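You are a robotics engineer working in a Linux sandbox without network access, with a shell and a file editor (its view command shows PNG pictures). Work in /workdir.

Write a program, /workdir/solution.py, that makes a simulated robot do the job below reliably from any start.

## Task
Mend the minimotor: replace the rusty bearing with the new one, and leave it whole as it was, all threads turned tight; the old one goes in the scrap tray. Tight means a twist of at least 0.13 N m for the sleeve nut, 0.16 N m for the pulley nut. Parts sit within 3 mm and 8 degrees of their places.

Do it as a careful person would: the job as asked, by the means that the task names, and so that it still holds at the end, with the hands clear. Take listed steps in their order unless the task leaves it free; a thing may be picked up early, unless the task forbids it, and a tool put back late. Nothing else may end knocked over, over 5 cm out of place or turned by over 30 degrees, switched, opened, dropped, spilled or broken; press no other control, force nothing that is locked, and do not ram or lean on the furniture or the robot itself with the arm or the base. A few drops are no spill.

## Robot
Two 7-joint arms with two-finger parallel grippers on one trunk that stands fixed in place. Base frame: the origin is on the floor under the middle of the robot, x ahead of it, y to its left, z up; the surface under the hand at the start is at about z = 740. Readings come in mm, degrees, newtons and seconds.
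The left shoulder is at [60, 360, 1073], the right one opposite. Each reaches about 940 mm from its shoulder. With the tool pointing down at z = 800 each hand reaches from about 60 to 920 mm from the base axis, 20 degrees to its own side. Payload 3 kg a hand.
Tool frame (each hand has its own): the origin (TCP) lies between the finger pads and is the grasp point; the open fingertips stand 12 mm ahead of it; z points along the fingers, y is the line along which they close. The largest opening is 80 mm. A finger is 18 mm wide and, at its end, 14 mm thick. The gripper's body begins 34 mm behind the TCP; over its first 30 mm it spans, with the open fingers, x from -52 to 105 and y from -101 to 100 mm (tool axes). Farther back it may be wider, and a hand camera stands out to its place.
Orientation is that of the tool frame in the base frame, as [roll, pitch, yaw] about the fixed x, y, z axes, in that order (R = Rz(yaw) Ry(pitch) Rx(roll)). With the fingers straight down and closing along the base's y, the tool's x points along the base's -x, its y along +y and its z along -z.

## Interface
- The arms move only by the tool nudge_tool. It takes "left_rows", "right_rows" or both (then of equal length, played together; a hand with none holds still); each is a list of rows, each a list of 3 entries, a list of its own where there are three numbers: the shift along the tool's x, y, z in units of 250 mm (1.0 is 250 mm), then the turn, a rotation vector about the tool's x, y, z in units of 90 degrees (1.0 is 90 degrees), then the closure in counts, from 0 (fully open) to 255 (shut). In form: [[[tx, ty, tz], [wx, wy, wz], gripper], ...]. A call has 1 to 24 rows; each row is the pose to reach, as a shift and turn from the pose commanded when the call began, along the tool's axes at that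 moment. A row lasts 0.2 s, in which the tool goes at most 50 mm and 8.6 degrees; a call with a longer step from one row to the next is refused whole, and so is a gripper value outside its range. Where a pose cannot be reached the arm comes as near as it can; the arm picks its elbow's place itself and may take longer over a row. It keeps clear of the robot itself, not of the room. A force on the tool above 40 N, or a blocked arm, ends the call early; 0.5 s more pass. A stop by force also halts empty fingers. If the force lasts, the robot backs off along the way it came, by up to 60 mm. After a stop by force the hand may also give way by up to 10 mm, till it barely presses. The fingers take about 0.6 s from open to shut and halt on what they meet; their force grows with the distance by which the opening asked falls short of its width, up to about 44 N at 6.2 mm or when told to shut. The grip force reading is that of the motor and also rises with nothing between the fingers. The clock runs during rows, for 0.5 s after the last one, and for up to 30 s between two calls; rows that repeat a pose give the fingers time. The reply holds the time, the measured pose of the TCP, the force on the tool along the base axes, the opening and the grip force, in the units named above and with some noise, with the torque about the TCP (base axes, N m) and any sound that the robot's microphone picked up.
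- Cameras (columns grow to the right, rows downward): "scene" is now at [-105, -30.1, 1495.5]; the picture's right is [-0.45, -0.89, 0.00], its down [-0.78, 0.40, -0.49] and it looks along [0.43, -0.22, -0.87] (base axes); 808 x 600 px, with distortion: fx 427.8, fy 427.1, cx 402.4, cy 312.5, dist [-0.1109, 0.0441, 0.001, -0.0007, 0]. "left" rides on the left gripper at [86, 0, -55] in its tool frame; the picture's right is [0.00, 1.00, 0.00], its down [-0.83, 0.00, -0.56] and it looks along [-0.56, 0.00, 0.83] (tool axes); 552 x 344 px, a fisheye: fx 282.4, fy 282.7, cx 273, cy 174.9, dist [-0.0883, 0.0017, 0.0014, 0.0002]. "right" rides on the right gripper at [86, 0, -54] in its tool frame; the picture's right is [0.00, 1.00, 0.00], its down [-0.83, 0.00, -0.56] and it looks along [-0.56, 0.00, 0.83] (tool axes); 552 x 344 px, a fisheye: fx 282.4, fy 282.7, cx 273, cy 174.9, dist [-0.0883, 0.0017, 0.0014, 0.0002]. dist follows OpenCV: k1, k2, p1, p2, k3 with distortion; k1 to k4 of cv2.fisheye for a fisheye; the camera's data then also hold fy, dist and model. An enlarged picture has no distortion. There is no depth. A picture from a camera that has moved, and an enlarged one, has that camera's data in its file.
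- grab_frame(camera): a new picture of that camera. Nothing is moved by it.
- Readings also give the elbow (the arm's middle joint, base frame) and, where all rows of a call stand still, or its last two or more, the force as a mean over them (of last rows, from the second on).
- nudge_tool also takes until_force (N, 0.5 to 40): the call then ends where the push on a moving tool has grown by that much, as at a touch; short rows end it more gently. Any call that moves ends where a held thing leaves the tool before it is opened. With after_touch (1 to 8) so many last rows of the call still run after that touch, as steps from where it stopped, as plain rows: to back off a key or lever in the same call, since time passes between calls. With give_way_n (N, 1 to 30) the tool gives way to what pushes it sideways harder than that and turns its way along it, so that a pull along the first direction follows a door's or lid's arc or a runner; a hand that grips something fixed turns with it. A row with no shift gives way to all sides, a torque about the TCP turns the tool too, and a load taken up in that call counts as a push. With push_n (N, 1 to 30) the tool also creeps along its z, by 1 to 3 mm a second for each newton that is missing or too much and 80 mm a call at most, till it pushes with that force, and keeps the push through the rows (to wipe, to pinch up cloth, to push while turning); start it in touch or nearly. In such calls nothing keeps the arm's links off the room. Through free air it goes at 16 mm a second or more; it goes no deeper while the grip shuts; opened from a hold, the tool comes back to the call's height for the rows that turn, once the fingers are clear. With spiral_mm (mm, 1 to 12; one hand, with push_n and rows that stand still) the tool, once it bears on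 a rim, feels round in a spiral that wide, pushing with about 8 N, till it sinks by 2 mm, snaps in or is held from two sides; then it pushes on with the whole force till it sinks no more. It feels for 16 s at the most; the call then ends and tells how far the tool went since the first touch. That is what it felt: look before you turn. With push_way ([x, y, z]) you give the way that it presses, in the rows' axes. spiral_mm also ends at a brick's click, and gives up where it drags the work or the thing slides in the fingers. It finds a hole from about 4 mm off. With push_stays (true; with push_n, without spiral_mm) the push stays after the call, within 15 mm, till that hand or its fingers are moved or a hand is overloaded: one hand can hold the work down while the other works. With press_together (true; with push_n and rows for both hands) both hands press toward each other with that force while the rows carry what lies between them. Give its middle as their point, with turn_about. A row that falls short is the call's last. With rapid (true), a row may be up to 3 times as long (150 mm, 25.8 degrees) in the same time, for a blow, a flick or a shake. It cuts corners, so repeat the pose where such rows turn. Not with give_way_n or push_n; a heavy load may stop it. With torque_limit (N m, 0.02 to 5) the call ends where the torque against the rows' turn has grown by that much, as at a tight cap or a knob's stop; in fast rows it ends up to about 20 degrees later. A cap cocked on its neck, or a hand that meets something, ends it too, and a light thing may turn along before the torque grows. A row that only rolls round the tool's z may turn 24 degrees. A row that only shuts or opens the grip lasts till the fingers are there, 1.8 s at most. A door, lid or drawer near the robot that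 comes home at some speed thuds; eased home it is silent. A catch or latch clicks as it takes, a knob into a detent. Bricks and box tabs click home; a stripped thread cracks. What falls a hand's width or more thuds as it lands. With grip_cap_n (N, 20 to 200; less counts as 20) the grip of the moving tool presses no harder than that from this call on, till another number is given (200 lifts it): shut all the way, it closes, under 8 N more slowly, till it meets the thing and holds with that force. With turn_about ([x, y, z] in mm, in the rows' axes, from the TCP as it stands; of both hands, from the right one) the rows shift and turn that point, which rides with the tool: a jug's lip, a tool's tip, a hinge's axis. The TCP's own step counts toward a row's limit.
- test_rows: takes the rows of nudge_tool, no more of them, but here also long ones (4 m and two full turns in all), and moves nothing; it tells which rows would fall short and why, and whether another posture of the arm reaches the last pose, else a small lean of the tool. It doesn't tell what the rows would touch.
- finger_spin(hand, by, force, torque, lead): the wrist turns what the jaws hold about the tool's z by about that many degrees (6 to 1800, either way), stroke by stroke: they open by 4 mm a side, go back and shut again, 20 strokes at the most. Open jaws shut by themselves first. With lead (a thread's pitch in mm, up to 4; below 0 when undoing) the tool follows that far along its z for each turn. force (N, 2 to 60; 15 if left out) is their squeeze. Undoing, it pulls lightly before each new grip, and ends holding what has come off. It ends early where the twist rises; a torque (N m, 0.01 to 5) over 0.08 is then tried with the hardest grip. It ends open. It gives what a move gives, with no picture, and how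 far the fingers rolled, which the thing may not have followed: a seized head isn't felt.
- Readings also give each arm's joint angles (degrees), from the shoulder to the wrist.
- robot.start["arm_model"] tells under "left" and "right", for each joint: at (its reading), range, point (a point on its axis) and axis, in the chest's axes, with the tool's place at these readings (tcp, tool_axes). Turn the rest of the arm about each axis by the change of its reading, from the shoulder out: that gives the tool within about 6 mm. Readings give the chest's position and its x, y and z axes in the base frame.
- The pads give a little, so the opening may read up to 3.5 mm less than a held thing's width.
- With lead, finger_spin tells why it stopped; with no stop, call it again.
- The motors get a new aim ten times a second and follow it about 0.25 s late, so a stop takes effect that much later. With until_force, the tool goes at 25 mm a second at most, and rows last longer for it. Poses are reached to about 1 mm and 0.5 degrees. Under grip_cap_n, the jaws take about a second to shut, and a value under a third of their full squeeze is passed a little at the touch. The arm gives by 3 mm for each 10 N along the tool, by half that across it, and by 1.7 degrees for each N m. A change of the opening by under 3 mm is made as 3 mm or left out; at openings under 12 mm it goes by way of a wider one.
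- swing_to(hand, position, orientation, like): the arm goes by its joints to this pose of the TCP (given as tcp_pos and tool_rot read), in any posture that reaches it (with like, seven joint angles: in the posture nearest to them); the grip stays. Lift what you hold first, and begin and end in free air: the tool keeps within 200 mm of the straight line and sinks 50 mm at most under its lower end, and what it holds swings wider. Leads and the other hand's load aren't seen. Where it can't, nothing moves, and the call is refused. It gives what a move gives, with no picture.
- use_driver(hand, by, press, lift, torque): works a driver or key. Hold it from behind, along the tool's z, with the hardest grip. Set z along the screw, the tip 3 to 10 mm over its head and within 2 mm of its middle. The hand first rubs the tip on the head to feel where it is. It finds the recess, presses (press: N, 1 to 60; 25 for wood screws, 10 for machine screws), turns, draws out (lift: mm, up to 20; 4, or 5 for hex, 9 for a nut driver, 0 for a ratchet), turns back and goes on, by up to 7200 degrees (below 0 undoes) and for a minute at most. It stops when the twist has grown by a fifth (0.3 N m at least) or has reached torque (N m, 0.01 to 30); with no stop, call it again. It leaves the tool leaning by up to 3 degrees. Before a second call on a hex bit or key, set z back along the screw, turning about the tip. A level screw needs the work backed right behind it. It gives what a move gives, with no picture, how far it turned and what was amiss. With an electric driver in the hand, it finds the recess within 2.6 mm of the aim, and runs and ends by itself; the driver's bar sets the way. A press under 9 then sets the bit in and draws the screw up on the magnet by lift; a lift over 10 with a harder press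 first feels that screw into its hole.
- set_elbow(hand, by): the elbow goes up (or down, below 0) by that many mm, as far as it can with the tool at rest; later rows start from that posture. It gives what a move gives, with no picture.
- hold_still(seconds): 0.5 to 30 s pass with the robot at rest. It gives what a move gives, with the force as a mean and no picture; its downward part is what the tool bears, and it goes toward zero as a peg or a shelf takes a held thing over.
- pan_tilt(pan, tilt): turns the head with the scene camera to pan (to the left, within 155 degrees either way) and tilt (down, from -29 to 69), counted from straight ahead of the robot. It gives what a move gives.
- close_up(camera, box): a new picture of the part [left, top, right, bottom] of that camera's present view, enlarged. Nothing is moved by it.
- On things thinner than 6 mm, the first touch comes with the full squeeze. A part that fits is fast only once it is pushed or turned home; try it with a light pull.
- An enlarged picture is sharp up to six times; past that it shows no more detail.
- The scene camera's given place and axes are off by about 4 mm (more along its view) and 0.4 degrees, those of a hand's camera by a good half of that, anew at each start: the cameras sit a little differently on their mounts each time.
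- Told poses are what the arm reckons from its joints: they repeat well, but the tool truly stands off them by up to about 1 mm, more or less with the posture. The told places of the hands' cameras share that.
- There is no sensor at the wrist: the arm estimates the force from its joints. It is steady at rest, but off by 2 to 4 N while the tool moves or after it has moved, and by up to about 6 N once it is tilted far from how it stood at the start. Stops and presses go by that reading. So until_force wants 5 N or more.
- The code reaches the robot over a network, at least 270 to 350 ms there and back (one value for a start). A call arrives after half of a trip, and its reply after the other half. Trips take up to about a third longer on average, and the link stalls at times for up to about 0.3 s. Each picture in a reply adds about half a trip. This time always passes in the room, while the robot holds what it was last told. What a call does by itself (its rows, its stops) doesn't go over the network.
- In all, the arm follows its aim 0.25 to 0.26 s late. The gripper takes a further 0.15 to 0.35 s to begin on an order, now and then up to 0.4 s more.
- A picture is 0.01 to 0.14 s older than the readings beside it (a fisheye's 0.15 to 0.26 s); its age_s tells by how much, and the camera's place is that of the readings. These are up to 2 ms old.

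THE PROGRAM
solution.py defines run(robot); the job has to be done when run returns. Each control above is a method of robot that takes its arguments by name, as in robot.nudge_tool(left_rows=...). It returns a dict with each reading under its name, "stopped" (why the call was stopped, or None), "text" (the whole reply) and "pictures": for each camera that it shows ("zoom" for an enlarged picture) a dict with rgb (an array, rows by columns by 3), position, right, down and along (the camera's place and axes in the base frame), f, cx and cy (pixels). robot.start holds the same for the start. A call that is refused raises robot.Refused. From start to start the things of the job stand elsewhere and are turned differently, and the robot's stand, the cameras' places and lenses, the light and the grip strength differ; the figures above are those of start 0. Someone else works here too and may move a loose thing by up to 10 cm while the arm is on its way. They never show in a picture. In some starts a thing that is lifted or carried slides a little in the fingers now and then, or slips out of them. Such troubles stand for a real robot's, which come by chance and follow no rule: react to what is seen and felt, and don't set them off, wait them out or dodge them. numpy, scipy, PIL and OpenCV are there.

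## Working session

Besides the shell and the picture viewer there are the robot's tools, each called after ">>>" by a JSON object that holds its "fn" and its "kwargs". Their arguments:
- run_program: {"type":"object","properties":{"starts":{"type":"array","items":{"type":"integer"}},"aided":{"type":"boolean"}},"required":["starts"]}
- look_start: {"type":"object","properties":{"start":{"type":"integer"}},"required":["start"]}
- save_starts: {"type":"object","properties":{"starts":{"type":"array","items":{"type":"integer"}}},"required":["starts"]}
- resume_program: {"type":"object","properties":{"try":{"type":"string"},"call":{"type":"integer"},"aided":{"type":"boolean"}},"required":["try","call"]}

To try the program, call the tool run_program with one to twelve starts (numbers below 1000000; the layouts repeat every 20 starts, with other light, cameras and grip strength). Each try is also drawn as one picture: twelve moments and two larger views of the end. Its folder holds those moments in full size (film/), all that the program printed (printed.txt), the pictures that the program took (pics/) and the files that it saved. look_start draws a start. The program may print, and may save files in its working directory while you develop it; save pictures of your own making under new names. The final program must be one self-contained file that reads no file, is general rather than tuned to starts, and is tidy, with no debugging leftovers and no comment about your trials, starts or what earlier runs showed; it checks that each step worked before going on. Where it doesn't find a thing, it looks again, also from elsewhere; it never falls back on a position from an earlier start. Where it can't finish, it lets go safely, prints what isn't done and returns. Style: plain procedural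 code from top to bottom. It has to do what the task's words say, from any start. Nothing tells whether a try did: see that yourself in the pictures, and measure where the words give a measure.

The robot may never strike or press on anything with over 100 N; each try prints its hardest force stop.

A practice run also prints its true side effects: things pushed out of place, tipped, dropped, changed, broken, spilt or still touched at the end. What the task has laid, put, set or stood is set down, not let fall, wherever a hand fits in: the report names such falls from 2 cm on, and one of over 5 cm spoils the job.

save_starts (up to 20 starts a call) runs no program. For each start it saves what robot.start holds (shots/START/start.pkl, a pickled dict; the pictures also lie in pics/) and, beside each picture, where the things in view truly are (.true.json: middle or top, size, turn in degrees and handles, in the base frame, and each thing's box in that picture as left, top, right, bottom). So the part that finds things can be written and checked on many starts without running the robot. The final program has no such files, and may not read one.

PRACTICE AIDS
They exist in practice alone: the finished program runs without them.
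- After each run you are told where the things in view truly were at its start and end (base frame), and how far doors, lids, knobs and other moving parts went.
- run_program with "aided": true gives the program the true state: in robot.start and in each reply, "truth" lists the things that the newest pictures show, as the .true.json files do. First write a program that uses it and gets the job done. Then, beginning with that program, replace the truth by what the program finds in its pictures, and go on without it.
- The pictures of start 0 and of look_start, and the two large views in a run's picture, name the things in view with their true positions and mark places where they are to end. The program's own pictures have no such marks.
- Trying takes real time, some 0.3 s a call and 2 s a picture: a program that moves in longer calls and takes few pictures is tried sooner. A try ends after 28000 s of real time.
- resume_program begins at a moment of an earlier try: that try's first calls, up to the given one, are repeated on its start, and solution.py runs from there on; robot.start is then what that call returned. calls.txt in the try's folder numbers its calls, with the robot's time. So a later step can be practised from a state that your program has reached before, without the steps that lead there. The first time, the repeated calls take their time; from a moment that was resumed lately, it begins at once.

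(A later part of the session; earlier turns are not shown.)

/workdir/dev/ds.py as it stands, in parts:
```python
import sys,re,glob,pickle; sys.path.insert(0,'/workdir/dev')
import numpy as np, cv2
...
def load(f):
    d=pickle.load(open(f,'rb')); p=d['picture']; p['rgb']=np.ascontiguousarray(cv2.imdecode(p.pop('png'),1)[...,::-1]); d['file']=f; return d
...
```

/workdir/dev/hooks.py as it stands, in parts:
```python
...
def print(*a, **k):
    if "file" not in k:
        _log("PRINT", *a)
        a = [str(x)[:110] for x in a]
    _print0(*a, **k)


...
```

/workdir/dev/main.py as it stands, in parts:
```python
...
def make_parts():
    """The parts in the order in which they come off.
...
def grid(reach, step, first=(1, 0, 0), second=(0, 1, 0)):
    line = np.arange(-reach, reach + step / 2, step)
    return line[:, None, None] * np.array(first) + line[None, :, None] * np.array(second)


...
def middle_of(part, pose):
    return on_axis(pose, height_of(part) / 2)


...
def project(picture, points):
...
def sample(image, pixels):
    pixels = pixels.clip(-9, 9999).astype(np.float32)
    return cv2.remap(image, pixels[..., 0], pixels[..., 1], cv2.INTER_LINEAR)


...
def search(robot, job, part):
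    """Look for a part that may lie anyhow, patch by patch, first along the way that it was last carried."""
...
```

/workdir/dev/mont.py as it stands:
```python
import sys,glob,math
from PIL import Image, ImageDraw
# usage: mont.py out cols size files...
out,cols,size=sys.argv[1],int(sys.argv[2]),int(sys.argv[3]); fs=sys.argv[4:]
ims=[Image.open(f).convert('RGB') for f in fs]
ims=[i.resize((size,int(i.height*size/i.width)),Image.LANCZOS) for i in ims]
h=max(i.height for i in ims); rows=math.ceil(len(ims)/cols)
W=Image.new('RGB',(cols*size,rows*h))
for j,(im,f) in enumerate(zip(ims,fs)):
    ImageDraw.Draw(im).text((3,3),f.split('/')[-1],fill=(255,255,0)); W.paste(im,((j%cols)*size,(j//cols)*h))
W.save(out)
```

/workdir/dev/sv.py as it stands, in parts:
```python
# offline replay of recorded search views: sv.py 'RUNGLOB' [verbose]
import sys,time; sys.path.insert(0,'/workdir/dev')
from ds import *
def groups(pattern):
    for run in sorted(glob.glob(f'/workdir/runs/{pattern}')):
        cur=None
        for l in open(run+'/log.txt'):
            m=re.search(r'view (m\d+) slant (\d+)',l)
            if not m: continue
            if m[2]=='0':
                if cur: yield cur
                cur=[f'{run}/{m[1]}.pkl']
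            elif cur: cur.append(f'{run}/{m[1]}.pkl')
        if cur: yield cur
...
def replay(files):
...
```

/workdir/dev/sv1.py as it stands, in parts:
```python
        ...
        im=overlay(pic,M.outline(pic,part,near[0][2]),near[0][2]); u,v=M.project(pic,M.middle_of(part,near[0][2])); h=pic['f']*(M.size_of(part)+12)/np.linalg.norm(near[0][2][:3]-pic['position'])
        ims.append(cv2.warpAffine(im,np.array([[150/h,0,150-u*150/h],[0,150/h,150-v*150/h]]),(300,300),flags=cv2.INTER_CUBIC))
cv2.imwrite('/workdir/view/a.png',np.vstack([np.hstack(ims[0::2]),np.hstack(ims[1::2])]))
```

```bash
cd /workdir; for d in runs/025_start* runs/028_start* runs/029_start* runs/03*_start*; do [ -f $d/log.txt ] && python3 - $d <<'E'
import sys,re
L=open(sys.argv[1]+'/log.txt').read().split('\n')
for i,l in enumerate(L):
    if '> press_home' in l:
        out=[]
        for k in L[i-4:i+5]:
            if 'until_force' in k or 'spiral' in k:
                m=re.search(r"\{(.*?)\} \[(.*?)\]",k); h=re.findall(r"heard: [a-z ,]*",k); row=re.search(r'in row (\d+)',k)
                out.append(f"{m[1][-4:]} z{m[2].split(', ')[2]} r{row[1] if row else '-'} {h}")
        print(sys.argv[1][5:],' | '.join(out))
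E
done; grep -n "heard" runs/031_start20/log.txt | sed -E 's/^([0-9]+: *[0-9]+ +[0-9.]+).*(\[.heard.*)/\1 \2/' | tail -8
```

```text
025_start11 ': 6 z903.1 r4 [] | .74] z883.8 r3 [] | : 26 z880.8 r14 ['heard: snap']
025_start12 ': 6 z883.2 r16 [] | : 26 z881.3 r14 ['heard: snap']
025_start2 ': 6 z883.4 r14 [] | : 26 z881.4 r12 ['heard: snap']
025_start3 ': 6 z901.9 r6 [] | .72] z883.1 r3 [] | : 26 z879.7 r15 ['heard: snap']
025_start4 ': 6 z902.5 r4 [] | .73] z882.6 r3 [] | : 26 z879.5 r18 ['heard: snap']
025_start5 ': 6 z902.1 r5 [] | .74] z883.2 r3 [] | : 26 z881.4 r16 ['heard: snap']
025_start6 ': 6 z883.1 r15 [] | : 26 z882.0 r16 ['heard: snap']
025_start7 ': 6 z883.4 r16 [] | : 26 z881.2 r14 ['heard: snap']
025_start8 ': 6 z883.3 r15 [] | : 26 z880.1 r15 ['heard: snap']
025_start9 ': 6 z882.2 r17 [] | : 26 z880.5 r16 ['heard: snap']
028_start17 ': 6 z883.1 r15 [] | : 26 z881.4 r12 ['heard: snap']
028_start18 ': 6 z883.3 r16 [] | : 26 z880.3 r15 ['heard: snap']
028_start20 ': 6 z883.6 r15 [] | .73] z883.3 r3 [] | : 26 z876.7 r18 ['heard: snap']
028_start21 ': 6 z885.7 r14 [] | : 26 z884.2 r13 ['heard: snap']
028_start22 ': 6 z902.0 r5 [] | .74] z883.0 r3 [] | : 26 z881.6 r12 ['heard: snap']
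028_start23 ': 6 z902.6 r5 [] | .72] z882.9 r3 [] | : 26 z879.6 r15 ['heard: snap']
028_start24 ': 6 z883.2 r15 [] | : 26 z881.8 r16 ['heard: snap']
029_start21 ': 6 z882.6 r16 [] | : 26 z880.8 r13 ['heard: snap']
029_start4 ': 6 z902.7 r5 [] | .73] z882.9 r3 [] | : 26 z880.2 r16 ['heard: snap']
030_start0 ': 6 z901.1 r6 [] | .73] z883.8 r3 [] | : 26 z879.9 r14 ['heard: snap']
030_start10 ': 6 z884.1 r16 [] | : 26 z882.7 r16 [] | : 31 z882.5 r16 [] | : 36 z882.3 r19 []
030_start5 ': 6 z883.7 r15 [] | : 26 z881.8 r14 ['heard: snap']
030_start7 ': 6 z883.6 r15 [] | : 26 z881.8 r15 ['heard: snap']
030_start8 ': 6 z883.8 r14 [] | : 26 z882.5 r10 ['heard: snap']
030_start9 ': 6 z886.0 r17 [] | : 26 z884.2 r13 ['heard: snap']
031_start11 ': 6 z883.3 r15 [] | : 26 z882.1 r13 ['heard: snap']
031_start12 ': 6 z902.8 r6 [] | .73] z883.6 r3 [] | : 26 z882.1 r12 ['heard: snap']
031_start17 ': 6 z883.4 r15 [] | : 26 z881.7 r13 ['heard: snap']
031_start18 ': 6 z883.1 r16 [] | : 26 z877.9 r17 ['heard: snap']
031_start20 ': 6 z881.9 r15 [] | : 26 z881.8 r10 [] | : 31 z880.4 r13 [] | : 36 z874.9 r17 []
107:  67  163.2 ['heard: thud']
476: 277  597.2 ['heard: thud']
949: 597 1065.0 ['heard: pop']
955: 601 1072.5 ['heard: thud']
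```

```bash
cd /workdir; python3 dev/story.py 031_start20 652 704 | cut -c1-220 | tail -30; echo; grep -n "=====" runs/030_start10/log.txt | tail -3; n=$(grep "===== 9" runs/030_start10/log.txt | awk '{print $1}'); python3 dev/story.py 030_start10 $n 636 | cut -c1-220 | tail -30; ls runs/031_start20 | grep -v "^[ms][0-9]" 
```

```text
652 OUTCOME ok rusty bearing 93s | s132 0.56 @-117,-186,6 t0/0 | 671 grip -117,-186,17,-75,42 w39 | 
683 DROP new bearing at [-41 -74 167] | slip | s135 0.56 @-38,-120,6 t0/0 | 694 grip -38,-120,17,-60,42 w39

614: 329  668.1 ===== 7 look at the rusty bearing
624: 334  678.4 ===== 8 scrap the rusty bearing
843: 449  831.2 ===== 9 press on the new bearing
s108 0.62 @17,-153,6 t0/0 | 527 grip 17,-153,17,-60,20 w39 | 539 down -104,-136,16,-45,20 | 
539 DROP new bearing at [ 16 -151 210] | slip | s111 0.74 @15,-150,6 t0/0 | 549 grip 15,-150,17,-60,20 w39 | 561 down -105,-135,17,-45,20 | 572 grip -105,-135,17,-30,42 w39 | 589 STOP stopped in row 3 (right hand): it sa
calls.txt
film
film.png
log.txt
pics
printed.txt
solution.py
state00.pkl
state01.pkl
state02.pkl
state03.pkl
state04.pkl
state05.pkl
state06.pkl
state07.pkl
state08.pkl
state09.pkl
```

```bash
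cd /workdir; ls runs/031_start20/ | grep -E "13[2-9]"; tail -5 runs/031_start20/printed.txt; python3 dev/mont.py view/a.png 4 360 runs/031_start20/m133.jpg runs/031_start20/m136.jpg runs/031_start20/m137.jpg runs/031_start20/m138.jpg $(ls runs/030_start10/m1*.jpg | tail -4); sed -n '/> handle new bearing/,$p' runs/030_start10/log.txt | grep -E "truth|match" | cut -c1-200 | tail -20
```

```text
m132.jpg
m132.pkl
m133.jpg
m133.pkl
m134.jpg
m134.pkl
m135.jpg
m135.pkl
m136.jpg
m136.pkl
m137.jpg
m137.pkl
m138.jpg
m138.pkl
s132_131.jpg
s132_132.jpg
s135_134.jpg
s135_135.jpg
FAIL new bearing the new bearing doesn't snap home
Stopped: the new bearing doesn't snap home. Not done: press on the new bearing, look at th
calls 718 clock 1266.6
 571  995.9           match m114 sight met 0.69 pose [ 350.85   59.4   756.44 -135.56    0.    -66.78] off [ -0.09   0.85  -0.56  -0.     0.   -66.78] cpu 0.1
 571  995.9              truth [('new bearing', [352.0, 59.0, 763.0], 59.0)]
 576 1003.1         match m115 sight met 0.72 pose [ 350.39   59.77  756.8  -135.56    0.   -161.48] off [  -0.45    0.37   -0.2     0.      0.   -161.48] cpu 0.1
 576 1003.1            truth [('new bearing', [352.0, 59.0, 763.0], 59.0)]
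 584 1018.7       match m116 measure_grip met 0.70 pose [ 453.78  194.7   950.93 -165.56    1.1    72.09] off [-0.24 -0.75 -0.57  0.    0.85 95.02] cpu 0.1
 584 1018.7          truth [('new bearing', [455.0, 194.0, 958.0], 29.0)]
 586 1020.9       match m117 measure_grip met 0.54 pose [ 453.56  195.57  902.86 -165.45    1.    104.88] off [-0.04  0.56  0.04  0.    0.26 38.54] cpu 0.1
 586 1020.9          truth [('new bearing', [455.0, 195.0, 909.0], 29.0)]
 593 1046.4       match m118 measure_grip met 0.50 pose [ 453.74  194.06  904.93 -165.54    3.7   116.21] off [-0.01 -0.5   1.77  0.01  3.33 41.58] cpu 0.1
 593 1046.4          truth [('new bearing', [455.0, 193.0, 910.0], 23.0)]
 610 1075.2         match m119 measure_grip met 0.57 pose [ 502.09   58.86  774.33 -165.88    8.31  114.58] off [ 0.53 -0.96 -0.81 -0.01  3.6  -1.28] cpu 0.1
 610 1075.2            truth [('new bearing', [502.0, 59.0, 781.0], 22.0)]
 616 1082.9           match m120 sight met 0.72 pose [ 501.36   59.37  756.93 -165.68    0.     83.74] off [ 0.12 -0.02 -0.07  0.    0.   83.74] cpu 0.1
 616 1082.9              truth [('new bearing', [502.0, 58.0, 763.0], 22.0)]
 619 1085.1         match m121 sight met 0.66 pose [ 501.25   59.56  756.66 -165.68    0.    113.27] off [ -0.11   0.19  -0.34   0.     0.   113.27] cpu 0.1
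 619 1085.1            truth [('new bearing', [502.0, 58.0, 763.0], 22.0)]
 627 1100.7       match m122 measure_grip met 0.70 pose [ 452.99  195.08  951.67 -165.21    0.7    89.71] off [ -0.64  -0.58  -0.13   0.     0.7  -30.88] cpu 0.1
 627 1100.7          truth [('new bearing', [454.0, 194.0, 958.0], 22.0)]
 629 1102.8       match m123 measure_grip met 0.57 pose [ 453.67  195.23  903.04 -165.61    0.42   75.53] off [ 0.64  0.22  0.26  0.   -0.16 45.59] cpu 0.1
 629 1102.8          truth [('new bearing', [455.0, 194.0, 909.0], 22.0)]
```

View /workdir/view/a.png

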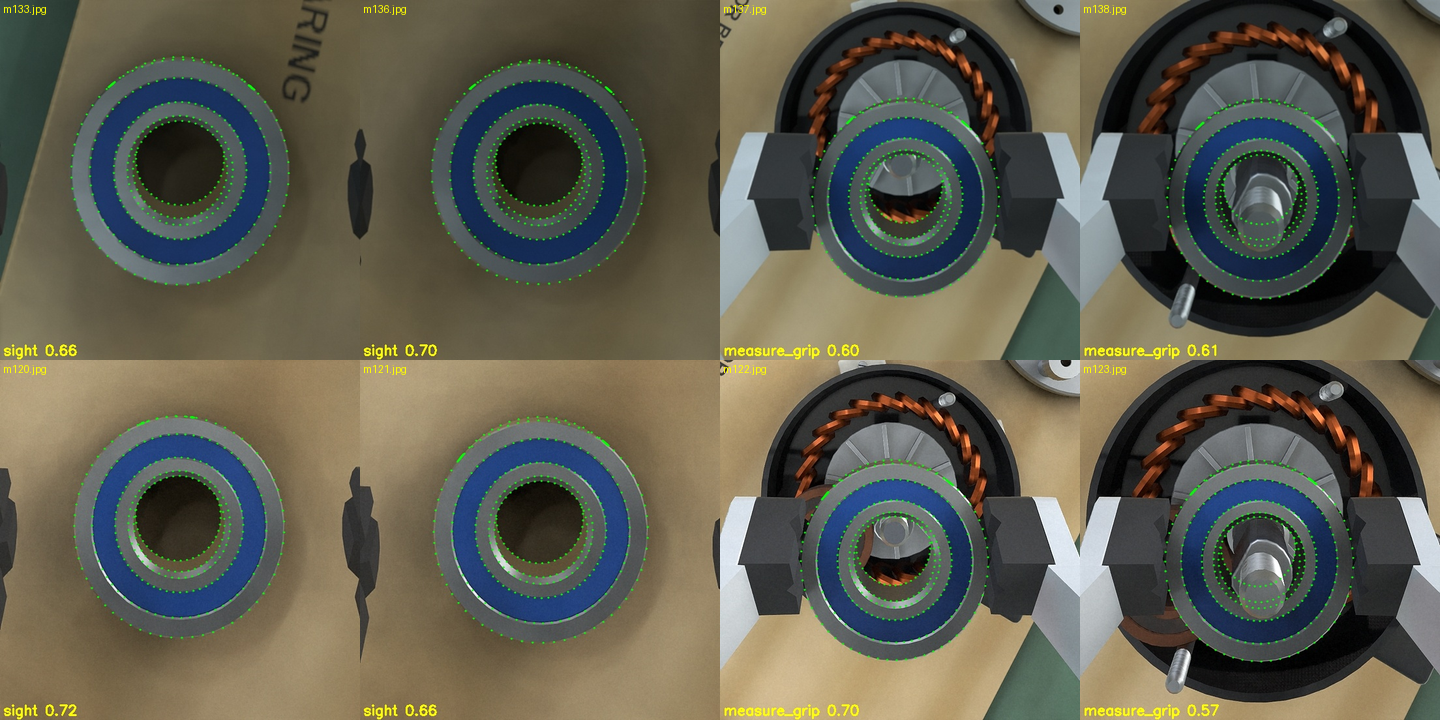

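```bash
cd /workdir; cat dev/ds.py; cat > /tmp/faces.py <<'E'
import sys; sys.path.insert(0,'/workdir/dev')
from ds import *
name=sys.argv[1]; R=float(sys.argv[2]); ims=[]
for f in sorted(glob.glob('/workdir/runs/03*_start*/m*.pkl')):
    d=pickle.load(open(f,'rb'))
    if d.get('who')=='sight' and d.get('part')==name and d['met']>0.35 and d['pose'][2]<770:
        d=load(f); pic=d['picture']; p=d['pose']
        g=M.grid(R,R/70)+p[:3]+[0,0,12]
        im=M.sample(pic['rgb'],M.project(pic,g))[...,::-1].copy()
        cv2.putText(im,f[15:-4].replace('start','').replace('/m','.'),(1,10),0,0.35,(0,255,255),1); ims.append(im)
print(len(ims)); ims=ims[:70]; ims+=[ims[0]*0]*(-len(ims)%10)
cv2.imwrite(sys.argv[3],np.vstack([np.hstack(ims[i:i+10]) for i in range(0,len(ims),10)]))
E
python3 /tmp/faces.py "new bearing" 14 view/a.png; python3 /tmp/faces.py collar 14 view/b.png
```

```text
import sys,re,glob,pickle; sys.path.insert(0,'/workdir/dev')
import numpy as np, cv2
import main as M
np.set_printoptions(precision=2, suppress=True, linewidth=200)
def load(f):
    d=pickle.load(open(f,'rb')); p=d['picture']; p['rgb']=np.ascontiguousarray(cv2.imdecode(p.pop('png'),1)[...,::-1]); d['file']=f; return d
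def index(pattern):
    out=[]
    for run in sorted(glob.glob(f'/workdir/runs/{pattern}')):
        part=None; step=None
        for l in open(run+'/log.txt'):
            m=re.search(r'===== (\d+)',l)
            if m: step=int(m[1])
            m=re.search(r'> (sight|measure_grip) (left|right) ([a-z ]+)',l)
            if m: part=m[3].strip()
            m=re.search(r'> sight_pin \w+ \(([\d.]+),',l)
            if m: part='pin'+m[1]
            m=re.search(r'match (m\d+) (\w+) met ([\d.]+)',l)
            if m: out.append(dict(file=f'{run}/{m[1]}.pkl',who=m[2],part=part if m[2] not in('calibrate','sight_motor') else None,met=float(m[3]),step=step))
    return out
def overlay(p,edges,pose,out=None):
    im=np.ascontiguousarray(p['rgb'][...,::-1]).copy()
    for u,v in M.project(p,M.placed(edges,pose)[:,0]):
        cv2.circle(im,(int(u*16),int(v*16)),16,(0,255,0),-1,cv2.LINE_AA,4)
    if out: cv2.imwrite(out,im)
    return im
26
32
```

View /workdir/view/a.png

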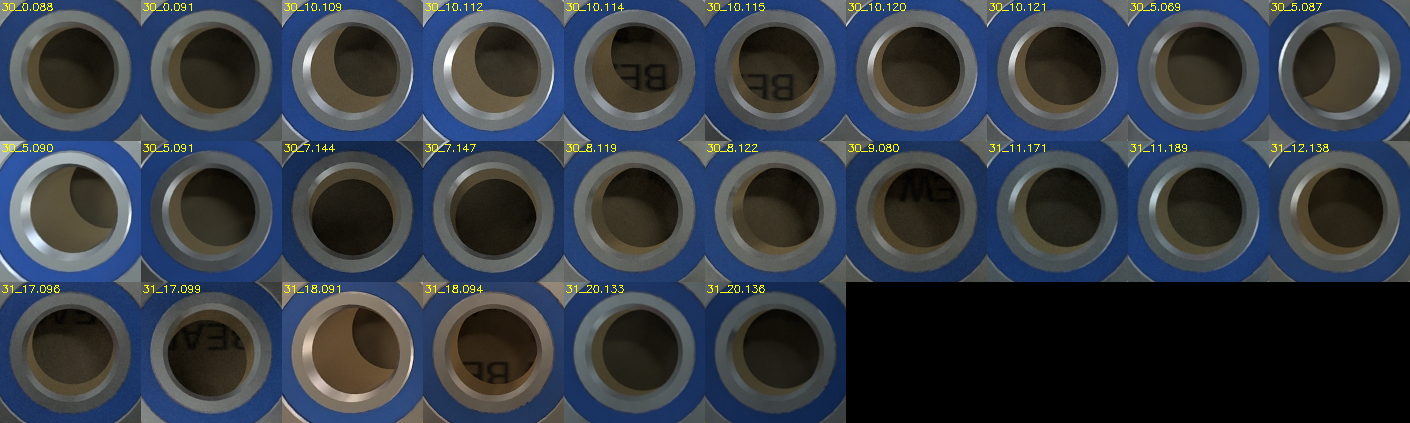

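View /workdir/view/b.png

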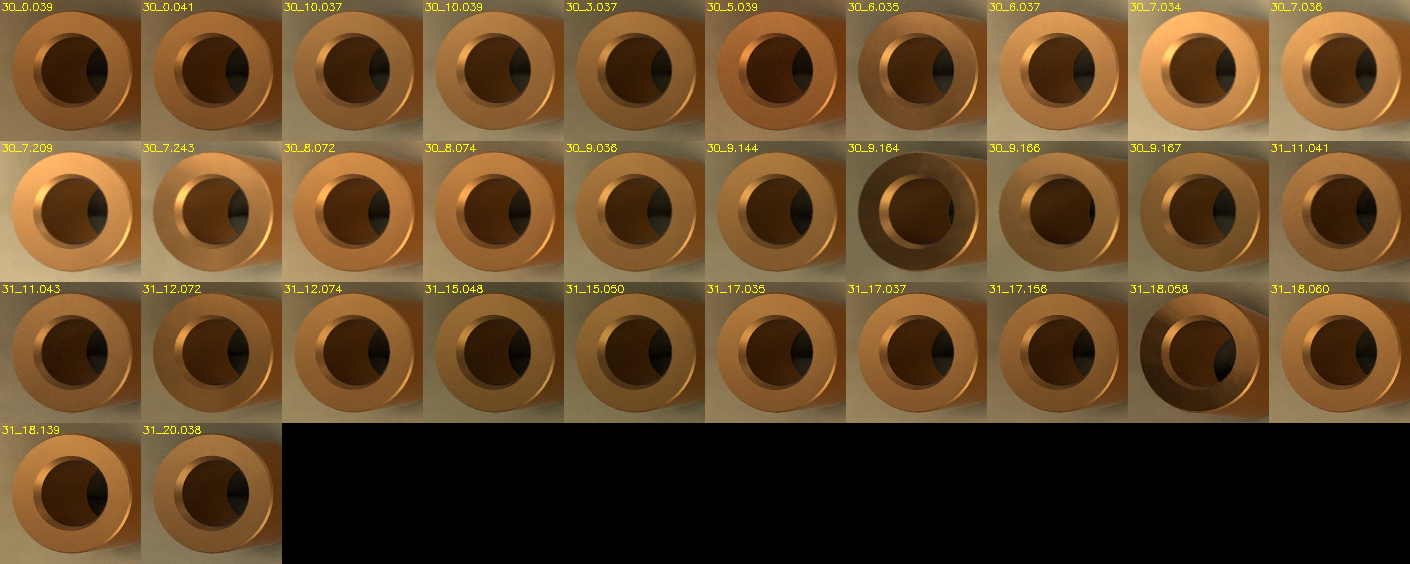

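```bash
cd /workdir; python3 - <<'E'
import pickle,glob
for f in ['031_start20/m132','031_start20/m135','030_start10/m108','030_start10/m111']:
    d=pickle.load(open(f'runs/{f}.pkl','rb'))
    print(f,[x for x in d['truth'] if 'new bearing' in x['name']])
keys=set()
for f in glob.glob('runs/031_start*/m*.pkl'):
    d=pickle.load(open(f,'rb'))
    for x in d.get('truth') or []:
        for k in x: keys.add(k)
print(keys)
E
sed -n '705,716p' runs/031_start20/calls.txt | cut -c1-250; grep -c . runs/031_start20/calls.txt; sed -n '/> press_home/,$p' runs/030_start10/log.txt | cut -c1-150 | head -8
```

```text
031_start20/m132 [{'name': 'new bearing', 'centre': [338.0, -190.0, 763.0], 'size': [40.0, 40.0, 12.0], 'yaw': 171.0, 'tilt': 0, 'foot_top_z': [757.0, 769.0]}]
031_start20/m135 [{'name': 'new bearing', 'centre': [416.0, -124.0, 763.0], 'size': [40.0, 40.0, 12.0], 'yaw': 179.0, 'tilt': 180, 'foot_top_z': [757.0, 769.0]}]
030_start10/m108 [{'name': 'new bearing', 'centre': [473.0, 41.0, 763.0], 'size': [40.0, 40.0, 12.0], 'yaw': 45.0, 'tilt': 0, 'foot_top_z': [757.0, 769.0]}]
030_start10/m111 [{'name': 'new bearing', 'centre': [472.0, 43.0, 763.0], 'size': [40.0, 40.0, 12.0], 'yaw': 45.0, 'tilt': 0, 'foot_top_z': [757.0, 769.0]}]
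{'corners', 'tilt', 'centre', 'size', 'top', 'top_z', 'name', 'neck', 'lies_open', 'yaw', 'foot_top_z', 'own_corners'}
705 1238.3 s nudge_tool
706 1238.6 s close_up
707 1240.5 s nudge_tool
708 1240.8 s close_up
709 1242.5 s nudge_tool
710 1246.3 s nudge_tool
711 1249.2 s nudge_tool
712 1252.7 s nudge_tool
713 1257.0 s nudge_tool
714 1258.2 s nudge_tool
715 1259.5 s nudge_tool
716 1260.7 s nudge_tool
718
 631 1108.8     > press_home right
 632 1112.8       . r 24r {'until_force': 26} [454.3, 195.0, 882.7] [-179.9, -43.2, 120.9] F [0.0, -0.3, 2.2] M [-0.12, 0.06, 0.03] w 38.8 g 46.9 j7 5
 633 1117.0       . r 24r {'until_force': 31} [454.4, 195.0, 882.5] [-179.7, -43.3, 120.3] F [0.5, -1.4, 2.0] M [0.01, 0.13, -0.09] w 38.8 g 46.8 j7 5
 634 1121.5       . r 24r {'until_force': 36} [454.7, 195.0, 882.3] [-179.9, -43.4, 120.4] F [0.7, -0.5, 2.8] M [-0.07, -0.05, -0.05] w 38.8 g 47.0 j7
 634 1121.5     ! press_home Trouble the new bearing doesn't snap home
 634 1121.5   ! fit Trouble the new bearing doesn't snap home
 634 1121.5 ! handle Trouble the new bearing doesn't snap home
 634 1121.5 OUTCOME FAIL new bearing g from call 449 the new bearing doesn't snap home
```

```bash
cd /workdir; (timeout 560 python3 dev/sv.py '031_start1[13]' sleeve > /tmp/sv_a.txt 2>&1 &) ; timeout 560 python3 dev/sv.py '03[01]_start[02-9]*' sleeve > /tmp/sv_b.txt 2>&1; sleep 5; awk '{for(i=1;i<=NF;i++) if($i=="in" && $(i+1)<85) {print; break}}' /tmp/sv_a.txt /tmp/sv_b.txt | cut -c1-200; wc -l /tmp/sv_a.txt /tmp/sv_b.txt
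```

```text
031_start11/m045 left sleeve nut in 71 z0 f 0.00 e58.5 t0 | f 0.22 e3.8 t81 | f 0.13 e16.6 t82 unseen ['40'] 3.4s
031_start11/m049 left sleeve nut in 26 z0 f 0.04 e100.3 t130 | f 0.00 e45.9 t0 | f 0.00 e111.0 t0 | f 0.00 e92.9 t0 unseen [] 4.2s
031_start11/m059 left sleeve nut in 45 z150 f 0.22 e24.9 t0 | f 0.10 e32.6 t133 | f 0.16 e58.1 t11 unseen ['70'] 3.4s
031_start11/m064 left sleeve nut in 45 z120 f 0.00 e46.6 t0 | T 0.00 e0.7 t0 | f 0.18 e23.2 t0 unseen ['59'] 3.4s
031_start11/m069 left sleeve nut in 45 z175 f 0.12 e34.2 t160 | f 0.09 e107.5 t84 | f 0.08 e71.2 t9 | f 0.08 e177.3 t137 unseen [] 4.6s
031_start11/m079 left sleeve nut in 75 z0 f 0.00 e111.2 t0 | f 0.00 e116.9 t0 | f 0.04 e104.2 t104 | f 0.05 e158.1 t77 unseen [] 4.3s
031_start11/m092 left sleeve nut in 74 z0 f 0.07 e132.4 t165 | f 0.00 e86.7 t0 | f 0.00 e117.1 t0 | f 0.00 e75.8 t0 unseen [] 4.0s
031_start11/m143 right sleeve nut in 3 z0 T 0.61 e0.5 t0 unseen ['36', '14'] 1.5s
031_start13/m038 left sleeve nut in 1 z0 T 0.36 e0.9 t0 unseen ['73', '77', '79'] 1.5s
031_start13/m041 left sleeve nut in 66 z0 f 0.18 e3.6 t81 | f 0.00 e142.1 t0 unseen ['129', '146'] 2.3s
031_start13/m062 left sleeve nut in 45 z150 f 0.10 e50.8 t0 | f 0.04 e43.0 t103 | f 0.08 e98.3 t20 | f 0.17 e58.1 t10 unseen [] 4.3s
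031_start13/m067 left sleeve nut in 45 z120 f 0.00 e49.4 t0 | T 0.00 e0.1 t0 | f 0.15 e49.5 t0 | f 0.27 e106.9 t0 unseen [] 4.2s
031_start13/m072 left sleeve nut in 45 z175 f 0.14 e66.6 t21 | f 0.12 e114.3 t83 | f 0.07 e168.1 t150 | f 0.07 e86.7 t6 unseen [] 4.5s
031_start13/m086 left sleeve nut in 74 z0 f 0.06 e175.0 t0 | f 0.00 e172.9 t0 | f 0.00 e115.6 t0 | f 0.03 e169.9 t77 unseen [] 4.3s
031_start13/m095 left sleeve nut in 74 z0 f 0.00 e114.9 t0 | f 0.00 e101.7 t0 | f 0.00 e109.9 t0 | f 0.09 e140.9 t151 unseen [] 4.3s
031_start13/m140 left sleeve nut in 45 z150 f 0.14 e47.6 t162 | f 0.10 e39.3 t140 | f 0.14 e96.3 t163 | f 0.18 e69.2 t9 unseen [] 4.5s
031_start13/m145 left sleeve nut in 45 z120 T 0.00 e0.7 t0 | f 0.00 e47.1 t0 | f 0.13 e52.9 t16 | f 0.21 e103.6 t163 unseen [] 4.7s
031_start13/m150 left sleeve nut in 45 z175 f 0.13 e57.2 t156 | f 0.12 e114.5 t83 | f 0.09 e64.6 t9 | f 0.09 e171.4 t137 unseen [] 4.7s
031_start13/m160 left sleeve nut in 74 z0 f 0.00 e115.1 t0 | f 0.05 e149.4 t34 | f 0.00 e114.9 t0 unseen [] 3.4s
031_start13/m169 left sleeve nut in 74 z0 f 0.00 e115.5 t0 | f 0.03 e169.9 t77 | f 0.06 e189.0 t77 unseen [] 3.4s
030_start0/m043 left sleeve nut in 48 z0 T 0.36 e1.6 t79 unseen ['82', '49', '111'] 1.6s
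030_start0/m052 right sleeve nut in 4 z0 T 0.00 e1.1 t0 | T 0.59 e1.0 t0 unseen ['93', '42'] 2.5s
030_start3/m039 left sleeve nut in 22 z0 T 0.44 e1.2 t79 | f 0.00 e86.9 t0 | f 0.06 e83.9 t102 | f 0.03 e74.5 t74 unseen [] 4.1s
030_start3/m044 left sleeve nut in 36 z0 T 0.28 e2.7 t87 | f 0.00 e86.1 t0 | f 0.00 e90.6 t0 unseen [] 3.2s
030_start3/m072 left sleeve nut in 46 z125 T 0.00 e0.8 t0 | f 0.00 e45.2 t0 unseen ['58', '77'] 2.6s
030_start3/m076 right sleeve nut in 1 z0 T 0.63 e1.5 t0 unseen ['18', '96'] 1.6s
030_start5/m041 left sleeve nut in 2 z0 T 0.67 e0.8 t0 unseen ['74', '80'] 1.5s
030_start5/m047 right sleeve nut in 2 z0 T 0.64 e1.0 t0 unseen ['8', '95'] 1.5s
030_start6/m039 left sleeve nut in 45 z125 T 0.53 e0.8 t0 unseen ['8', '49', '42'] 1.6s
030_start6/m042 left sleeve nut in 45 z125 T 0.55 e1.2 t0 unseen ['50', '8', '34'] 1.6s
030_start6/m045 left sleeve nut in 45 z125 f 0.08 e34.4 t70 | f 0.00 e48.2 t0 unseen ['8', '42'] 2.4s
030_start6/m049 right sleeve nut in 74 z0 T 0.45 e0.9 t0 | f 0.19 e29.1 t96 | f 0.00 e33.2 t0 | f 0.00 e31.1 t0 unseen [] 4.0s
030_start6/m058 right sleeve nut in 50 z0 T 0.70 e0.1 t0 unseen ['120', '128', '41'] 1.5s
030_start7/m039 left sleeve nut in 2 z0 T 0.50 e1.9 t0 unseen ['75', '77', '80'] 1.5s
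030_start7/m045 right sleeve nut in 2 z0 T 0.00 e1.4 t0 | T 0.59 e1.6 t0 unseen ['105'] 2.3s
030_start7/m188 right sleeve nut in 65 z0 T 0.37 e1.9 t0 unseen ['138', '151', '88'] 1.5s
030_start7/m191 right sleeve nut in 2 z0 T 0.00 e1.1 t0 | T 0.51 e0.7 t0 unseen ['82'] 2.3s
030_start7/m201 left sleeve nut in 3 z0 T 0.55 e1.5 t0 unseen ['81', '75', '78'] 1.5s
030_start8/m076 left sleeve nut in 0 z0 T 0.57 e2.0 t0 unseen ['71', '78', '77'] 1.5s
030_start8/m082 right sleeve nut in 1 z0 T 0.00 e2.3 t0 unseen ['5', '98'] 1.5s
030_start8/m085 right sleeve nut in 1 z0 T 0.51 e1.7 t0 unseen ['6', '68', '70'] 1.5s
030_start8/m088 right sleeve nut in 1 z0 T 0.00 e2.3 t0 unseen ['5', '67'] 1.5s
030_start8/m091 right sleeve nut in 1 z0 T 0.56 e1.5 t0 unseen ['6', '69', '80'] 1.5s
030_start8/m155 right sleeve nut in 84 z0 T 0.42 e1.3 t0 unseen ['154', '168', '112'] 1.6s
030_start8/m158 right sleeve nut in 1 z0 T 0.00 e2.3 t0 | T 0.60 e1.8 t0 unseen ['64'] 2.5s
030_start8/m162 right sleeve nut in 83 z125 f 0.00 e162.5 t0 unseen ['211', '160', '170'] 1.7s
030_start9/m038 left sleeve nut in 46 z0 T 0.66 e1.6 t0 unseen ['96', '114', '123'] 1.7s
030_start9/m044 right sleeve nut in 3 z0 T 0.00 e1.6 t0 | T 0.57 e1.4 t0 unseen ['99'] 2.6s
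030_start9/m101 right sleeve nut in 45 z125 T 0.51 e1.2 t0 | f 0.00 e47.7 t0 | f 0.10 e76.5 t10 | f 0.14 e54.8 t0 unseen [] 4.6s
030_start9/m106 right sleeve nut in 45 z150 T 0.45 e1.0 t0 unseen ['44', '56', '67'] 1.8s
030_start9/m109 right sleeve nut in 45 z125 f 0.00 e47.7 t0 | T 0.45 e0.9 t0 unseen ['68', '56'] 2.7s
030_start9/m126 left sleeve nut in 18 z0 T 0.43 e2.2 t79 unseen ['89', '90'] 1.7s
030_start9/m129 left sleeve nut in 12 z0 f 0.29 e3.1 t89 | f 0.11 e12.4 t176 unseen ['81', '79'] 2.5s
030_start9/m132 left sleeve nut in 10 z0 f 0.30 e3.5 t88 | f 0.00 e81.7 t0 | f 0.00 e9.9 t0 unseen [] 3.5s
030_start9/m136 left sleeve nut in 9 z0 T 0.49 e1.2 t0 unseen ['119', '99'] 1.7s
031_start20/m041 left sleeve nut in 1 z0 T 0.52 e0.2 t0 unseen ['74', '71', '79'] 1.7s
031_start20/m047 right sleeve nut in 2 z0 T 0.40 e0.7 t0 unseen ['93', '54', '78'] 1.7s
031_start20/m068 right sleeve nut in 30 z0 f 0.19 e70.0 t88 | f 0.00 e82.9 t0 | f 0.00 e125.4 t0 | f 0.00 e79.8 t0 unseen [] 4.3s
031_start20/m088 right sleeve nut in 73 z0 T 0.46 e2.0 t79 unseen ['148', '137'] 1.6s
031_start20/m092 right sleeve nut in 14 z0 T 0.26 e2.7 t89 | T 0.00 e1.0 t0 | f 0.00 e66.2 t0 unseen ['102'] 3.4s
031_start20/m099 right sleeve nut in 11 z0 T 0.35 e1.1 t90 | T 0.00 e0.7 t0 | f 0.00 e65.2 t0 | f 0.00 e99.3 t0 unseen [] 4.5s
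   65 /tmp/sv_a.txt
   69 /tmp/sv_b.txt
  134 total
```

```bash
cd /workdir/dev; sed -i 's/150\/h,0,150-u\*150\/h\],\[0,150\/h,150-v\*150\/h\]\]),(300,300)/150\/h,0,150-u*150\/h],[0,150\/h,150-v*150\/h]]),(300,300)/' sv1.py; python3 sv1.py 031_start11/m045 031_start13/m041 030_start9/m129 030_start3/m044 031_start20/m092
```

```text
031_start11/m045 left sleeve nut [-51.  86.   9.] c0.22 a0.22 t81 e3.8 low0.3 | c0.18 a0.18 t86 e4.1 low-1.2 | c0.07 a0.17 t166 e10.0 low-2.1 | c0.00 a0.21 t166 e7.1 low-4.8 | c0.00 a0.20 t0 e11.7 low-11.6
031_start13/m041 left sleeve nut [-18. 138.   7.] c0.18 a0.18 t81 e3.6 low-1.8 | c0.10 a0.10 t0 e9.1 low2.3 | c0.05 a0.12 t37 e6.9 low0.5 | c0.04 a0.12 t161 e10.3 low-2.3 | c0.00 a0.17 t34 e2.0 low-8.1
030_start9/m129 left sleeve nut [-41. 193.   9.] c0.29 a0.29 t89 e3.1 low-0.7 | c0.13 a0.13 t91 e10.1 low2.3 | c0.06 a0.14 t171 e11.5 low1.1 | c0.06 a0.13 t169 e11.7 low1.3 | c0.05 a0.05 t0 e11.5 low4.0
030_start3/m044 left sleeve nut [-41. 188.   7.] c0.28 a0.37 t87 e2.7 low-2.8 | c0.00 a0.15 t129 e10.3 low-18.0 | c0.00 a0.14 t152 e3.9 low-12.7 | c0.00 a0.12 t106 e2.9 low-5.5 | c0.00 a0.12 t109 e4.7 low-9.6
031_start20/m092 right sleeve nut [ 60. 160.  12.] c0.26 a0.26 t89 e2.7 low2.5 | c0.09 a0.09 t89 e5.0 low1.1 | c0.05 a0.10 t89 e7.0 low5.5 | c0.00 a0.36 t0 e1.0 low0.0 | c0.00 a0.27 t20 e5.6 low0.4
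```

View /workdir/view/a.png

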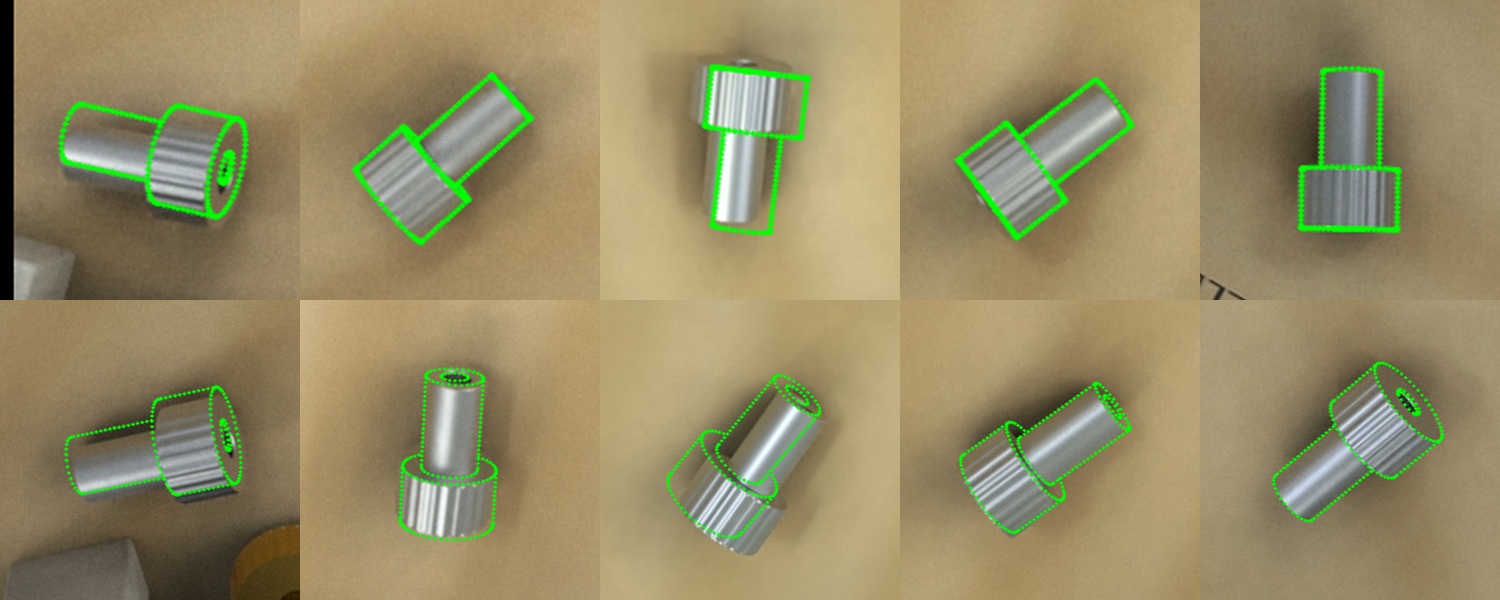

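```bash
cd /workdir; cat > dev/ev.py <<'E'
# ev.py MODE [k=v ...] : evaluate sightings on recorded groups (MODE: hard | easy | false), half = 0/1
from sv import *
import os
kw=dict(a.split('=') for a in sys.argv[2:]); mode=sys.argv[1]
IDX='/tmp/ev_idx.pkl'
if not os.path.exists(IDX) or mode=='index':
    idx=[]
    for files in groups('0[23][0-9]_start*'):
        try: ds=[pickle.load(open(f,'rb')) for f in files]
        except Exception: continue
        if 'ats' not in ds[0] or not ds[0].get('truth'): continue
        key=ds[0]['part'].replace('left ','').replace('right ','')
        known=[M.middle_of(M.make_parts()[n],a) for n,a in ds[0]['ats'].items() if a is not None and n!=ds[0]['part']]
        T=[x for d in ds for x in (d['truth'] or []) if 'centre' in x and x['name'].endswith(key) and min([np.linalg.norm(k-x['centre']) for k in known],default=99)>6]
        x=min(T,key=lambda x:np.linalg.norm(np.array(x['centre'][:2])-ds[0]['point'][:2]),default=None)
        near=x is not None and any(np.linalg.norm(np.array(x['centre'][:2])-d['point'][:2])<15 for d in ds[1:])
        inview=x is not None and np.linalg.norm(np.array(x['centre'][:2])-ds[0]['point'][:2])<80
        kind=('hard' if 5<x.get('tilt',0)<175 or x.get('tilt',0)>=175 and 'bearing' not in key and key!='collar' else 'easy') if near else 'missed' if inview else 'false' if len(ds)>1 else 'none'
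        idx.append((kind,files,x,ds[0]['part']))
    pickle.dump(idx,open(IDX,'wb'))
idx=pickle.load(open(IDX,'rb'))
if mode=='index':
    import collections; print(collections.Counter((k,p.split()[-1] if 'sleeve' not in p else 'sleeve') for k,_,_,p in idx)); sys.exit()
if 'patch' in kw: exec(open(kw['patch']).read(),M.__dict__)
for k,v in kw.items():
    if k.isupper(): setattr(M,k,eval(v))
sel=[g for g in idx if g[0]==mode and re.search(kw.get('part',''),g[3])][::int(kw.get('every',1))]
if 'half' in kw: sel=sel[int(kw['half'])::2]
for kind,files,x,name in sel:
    ds,job,part,out,asked=replay(files)
    err=lambda p:np.linalg.norm(x['centre']-M.middle_of(part,p)) if x else 999
    good=max([(m,err(p),p[4]) for p,m in out if err(p)<6],default=(0,99,0)); bad=max([m for p,m in out if err(p)>=6],default=0)
    print(f"{files[0][15:-4].replace('start',''):14s} {name.replace('left ','').replace('right ',''):13s} tilt {x.get('tilt',0) if x else -1:3d} -> {good[2]:3.0f} c {good[0]:.2f} e {good[1]:.1f} bad {bad:.2f}",flush=True)
E
cd dev; time python3 ev.py index
```

```text
Traceback (most recent call last):
  File "/workdir/dev/ev.py", line 8, in <module>
    for files in groups('0[23][0-9]_start*'):
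                 ~~~~~~^^^^^^^^^^^^^^^^^^^^^
  File "/workdir/dev/sv.py", line 7, in groups
    for l in open(run+'/log.txt'):
             ~~~~^^^^^^^^^^^^^^^^
FileNotFoundError: [Errno 2] No such file or directory: '/workdir/runs/027_start0/log.txt'

real	0m0.533s
user	0m0.540s
sys	0m0.044s
```

```bash
cd /workdir/dev; sed -i "s/groups('0\[23\]\[0-9\]_start\*')/groups('0[23][019]_start*')/" ev.py; sed -i "s/        cur=None$/        cur=None\n        if not os.path.exists(run+'\/log.txt'): continue/; s/^import sys,time;/import sys,time,os;/" sv.py; time python3 ev.py index
```

```text
Counter({('false', 'sleeve'): 94, ('none', 'shield'): 70, ('false', 'bearing'): 54, ('false', 'shield'): 45, ('easy', 'sleeve'): 45, ('easy', 'bearing'): 37, ('easy', 'pulley'): 25, ('false', 'pulley'): 24, ('easy', 'collar'): 23, ('hard', 'sleeve'): 23, ('easy', 'nut'): 22, ('false', 'collar'): 17, ('false', 'nut'): 17, ('hard', 'nut'): 13, ('missed', 'sleeve'): 12, ('none', 'sleeve'): 10, ('hard', 'pulley'): 10, ('none', 'pulley'): 9, ('none', 'bearing'): 9, ('none', 'nut'): 9, ('none', 'collar'): 9, ('hard', 'bearing'): 5, ('missed', 'nut'): 4, ('missed', 'bearing'): 2, ('easy', 'shield'): 1})
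real	0m0.921s
user	0m0.682s
sys	0m0.092s
```

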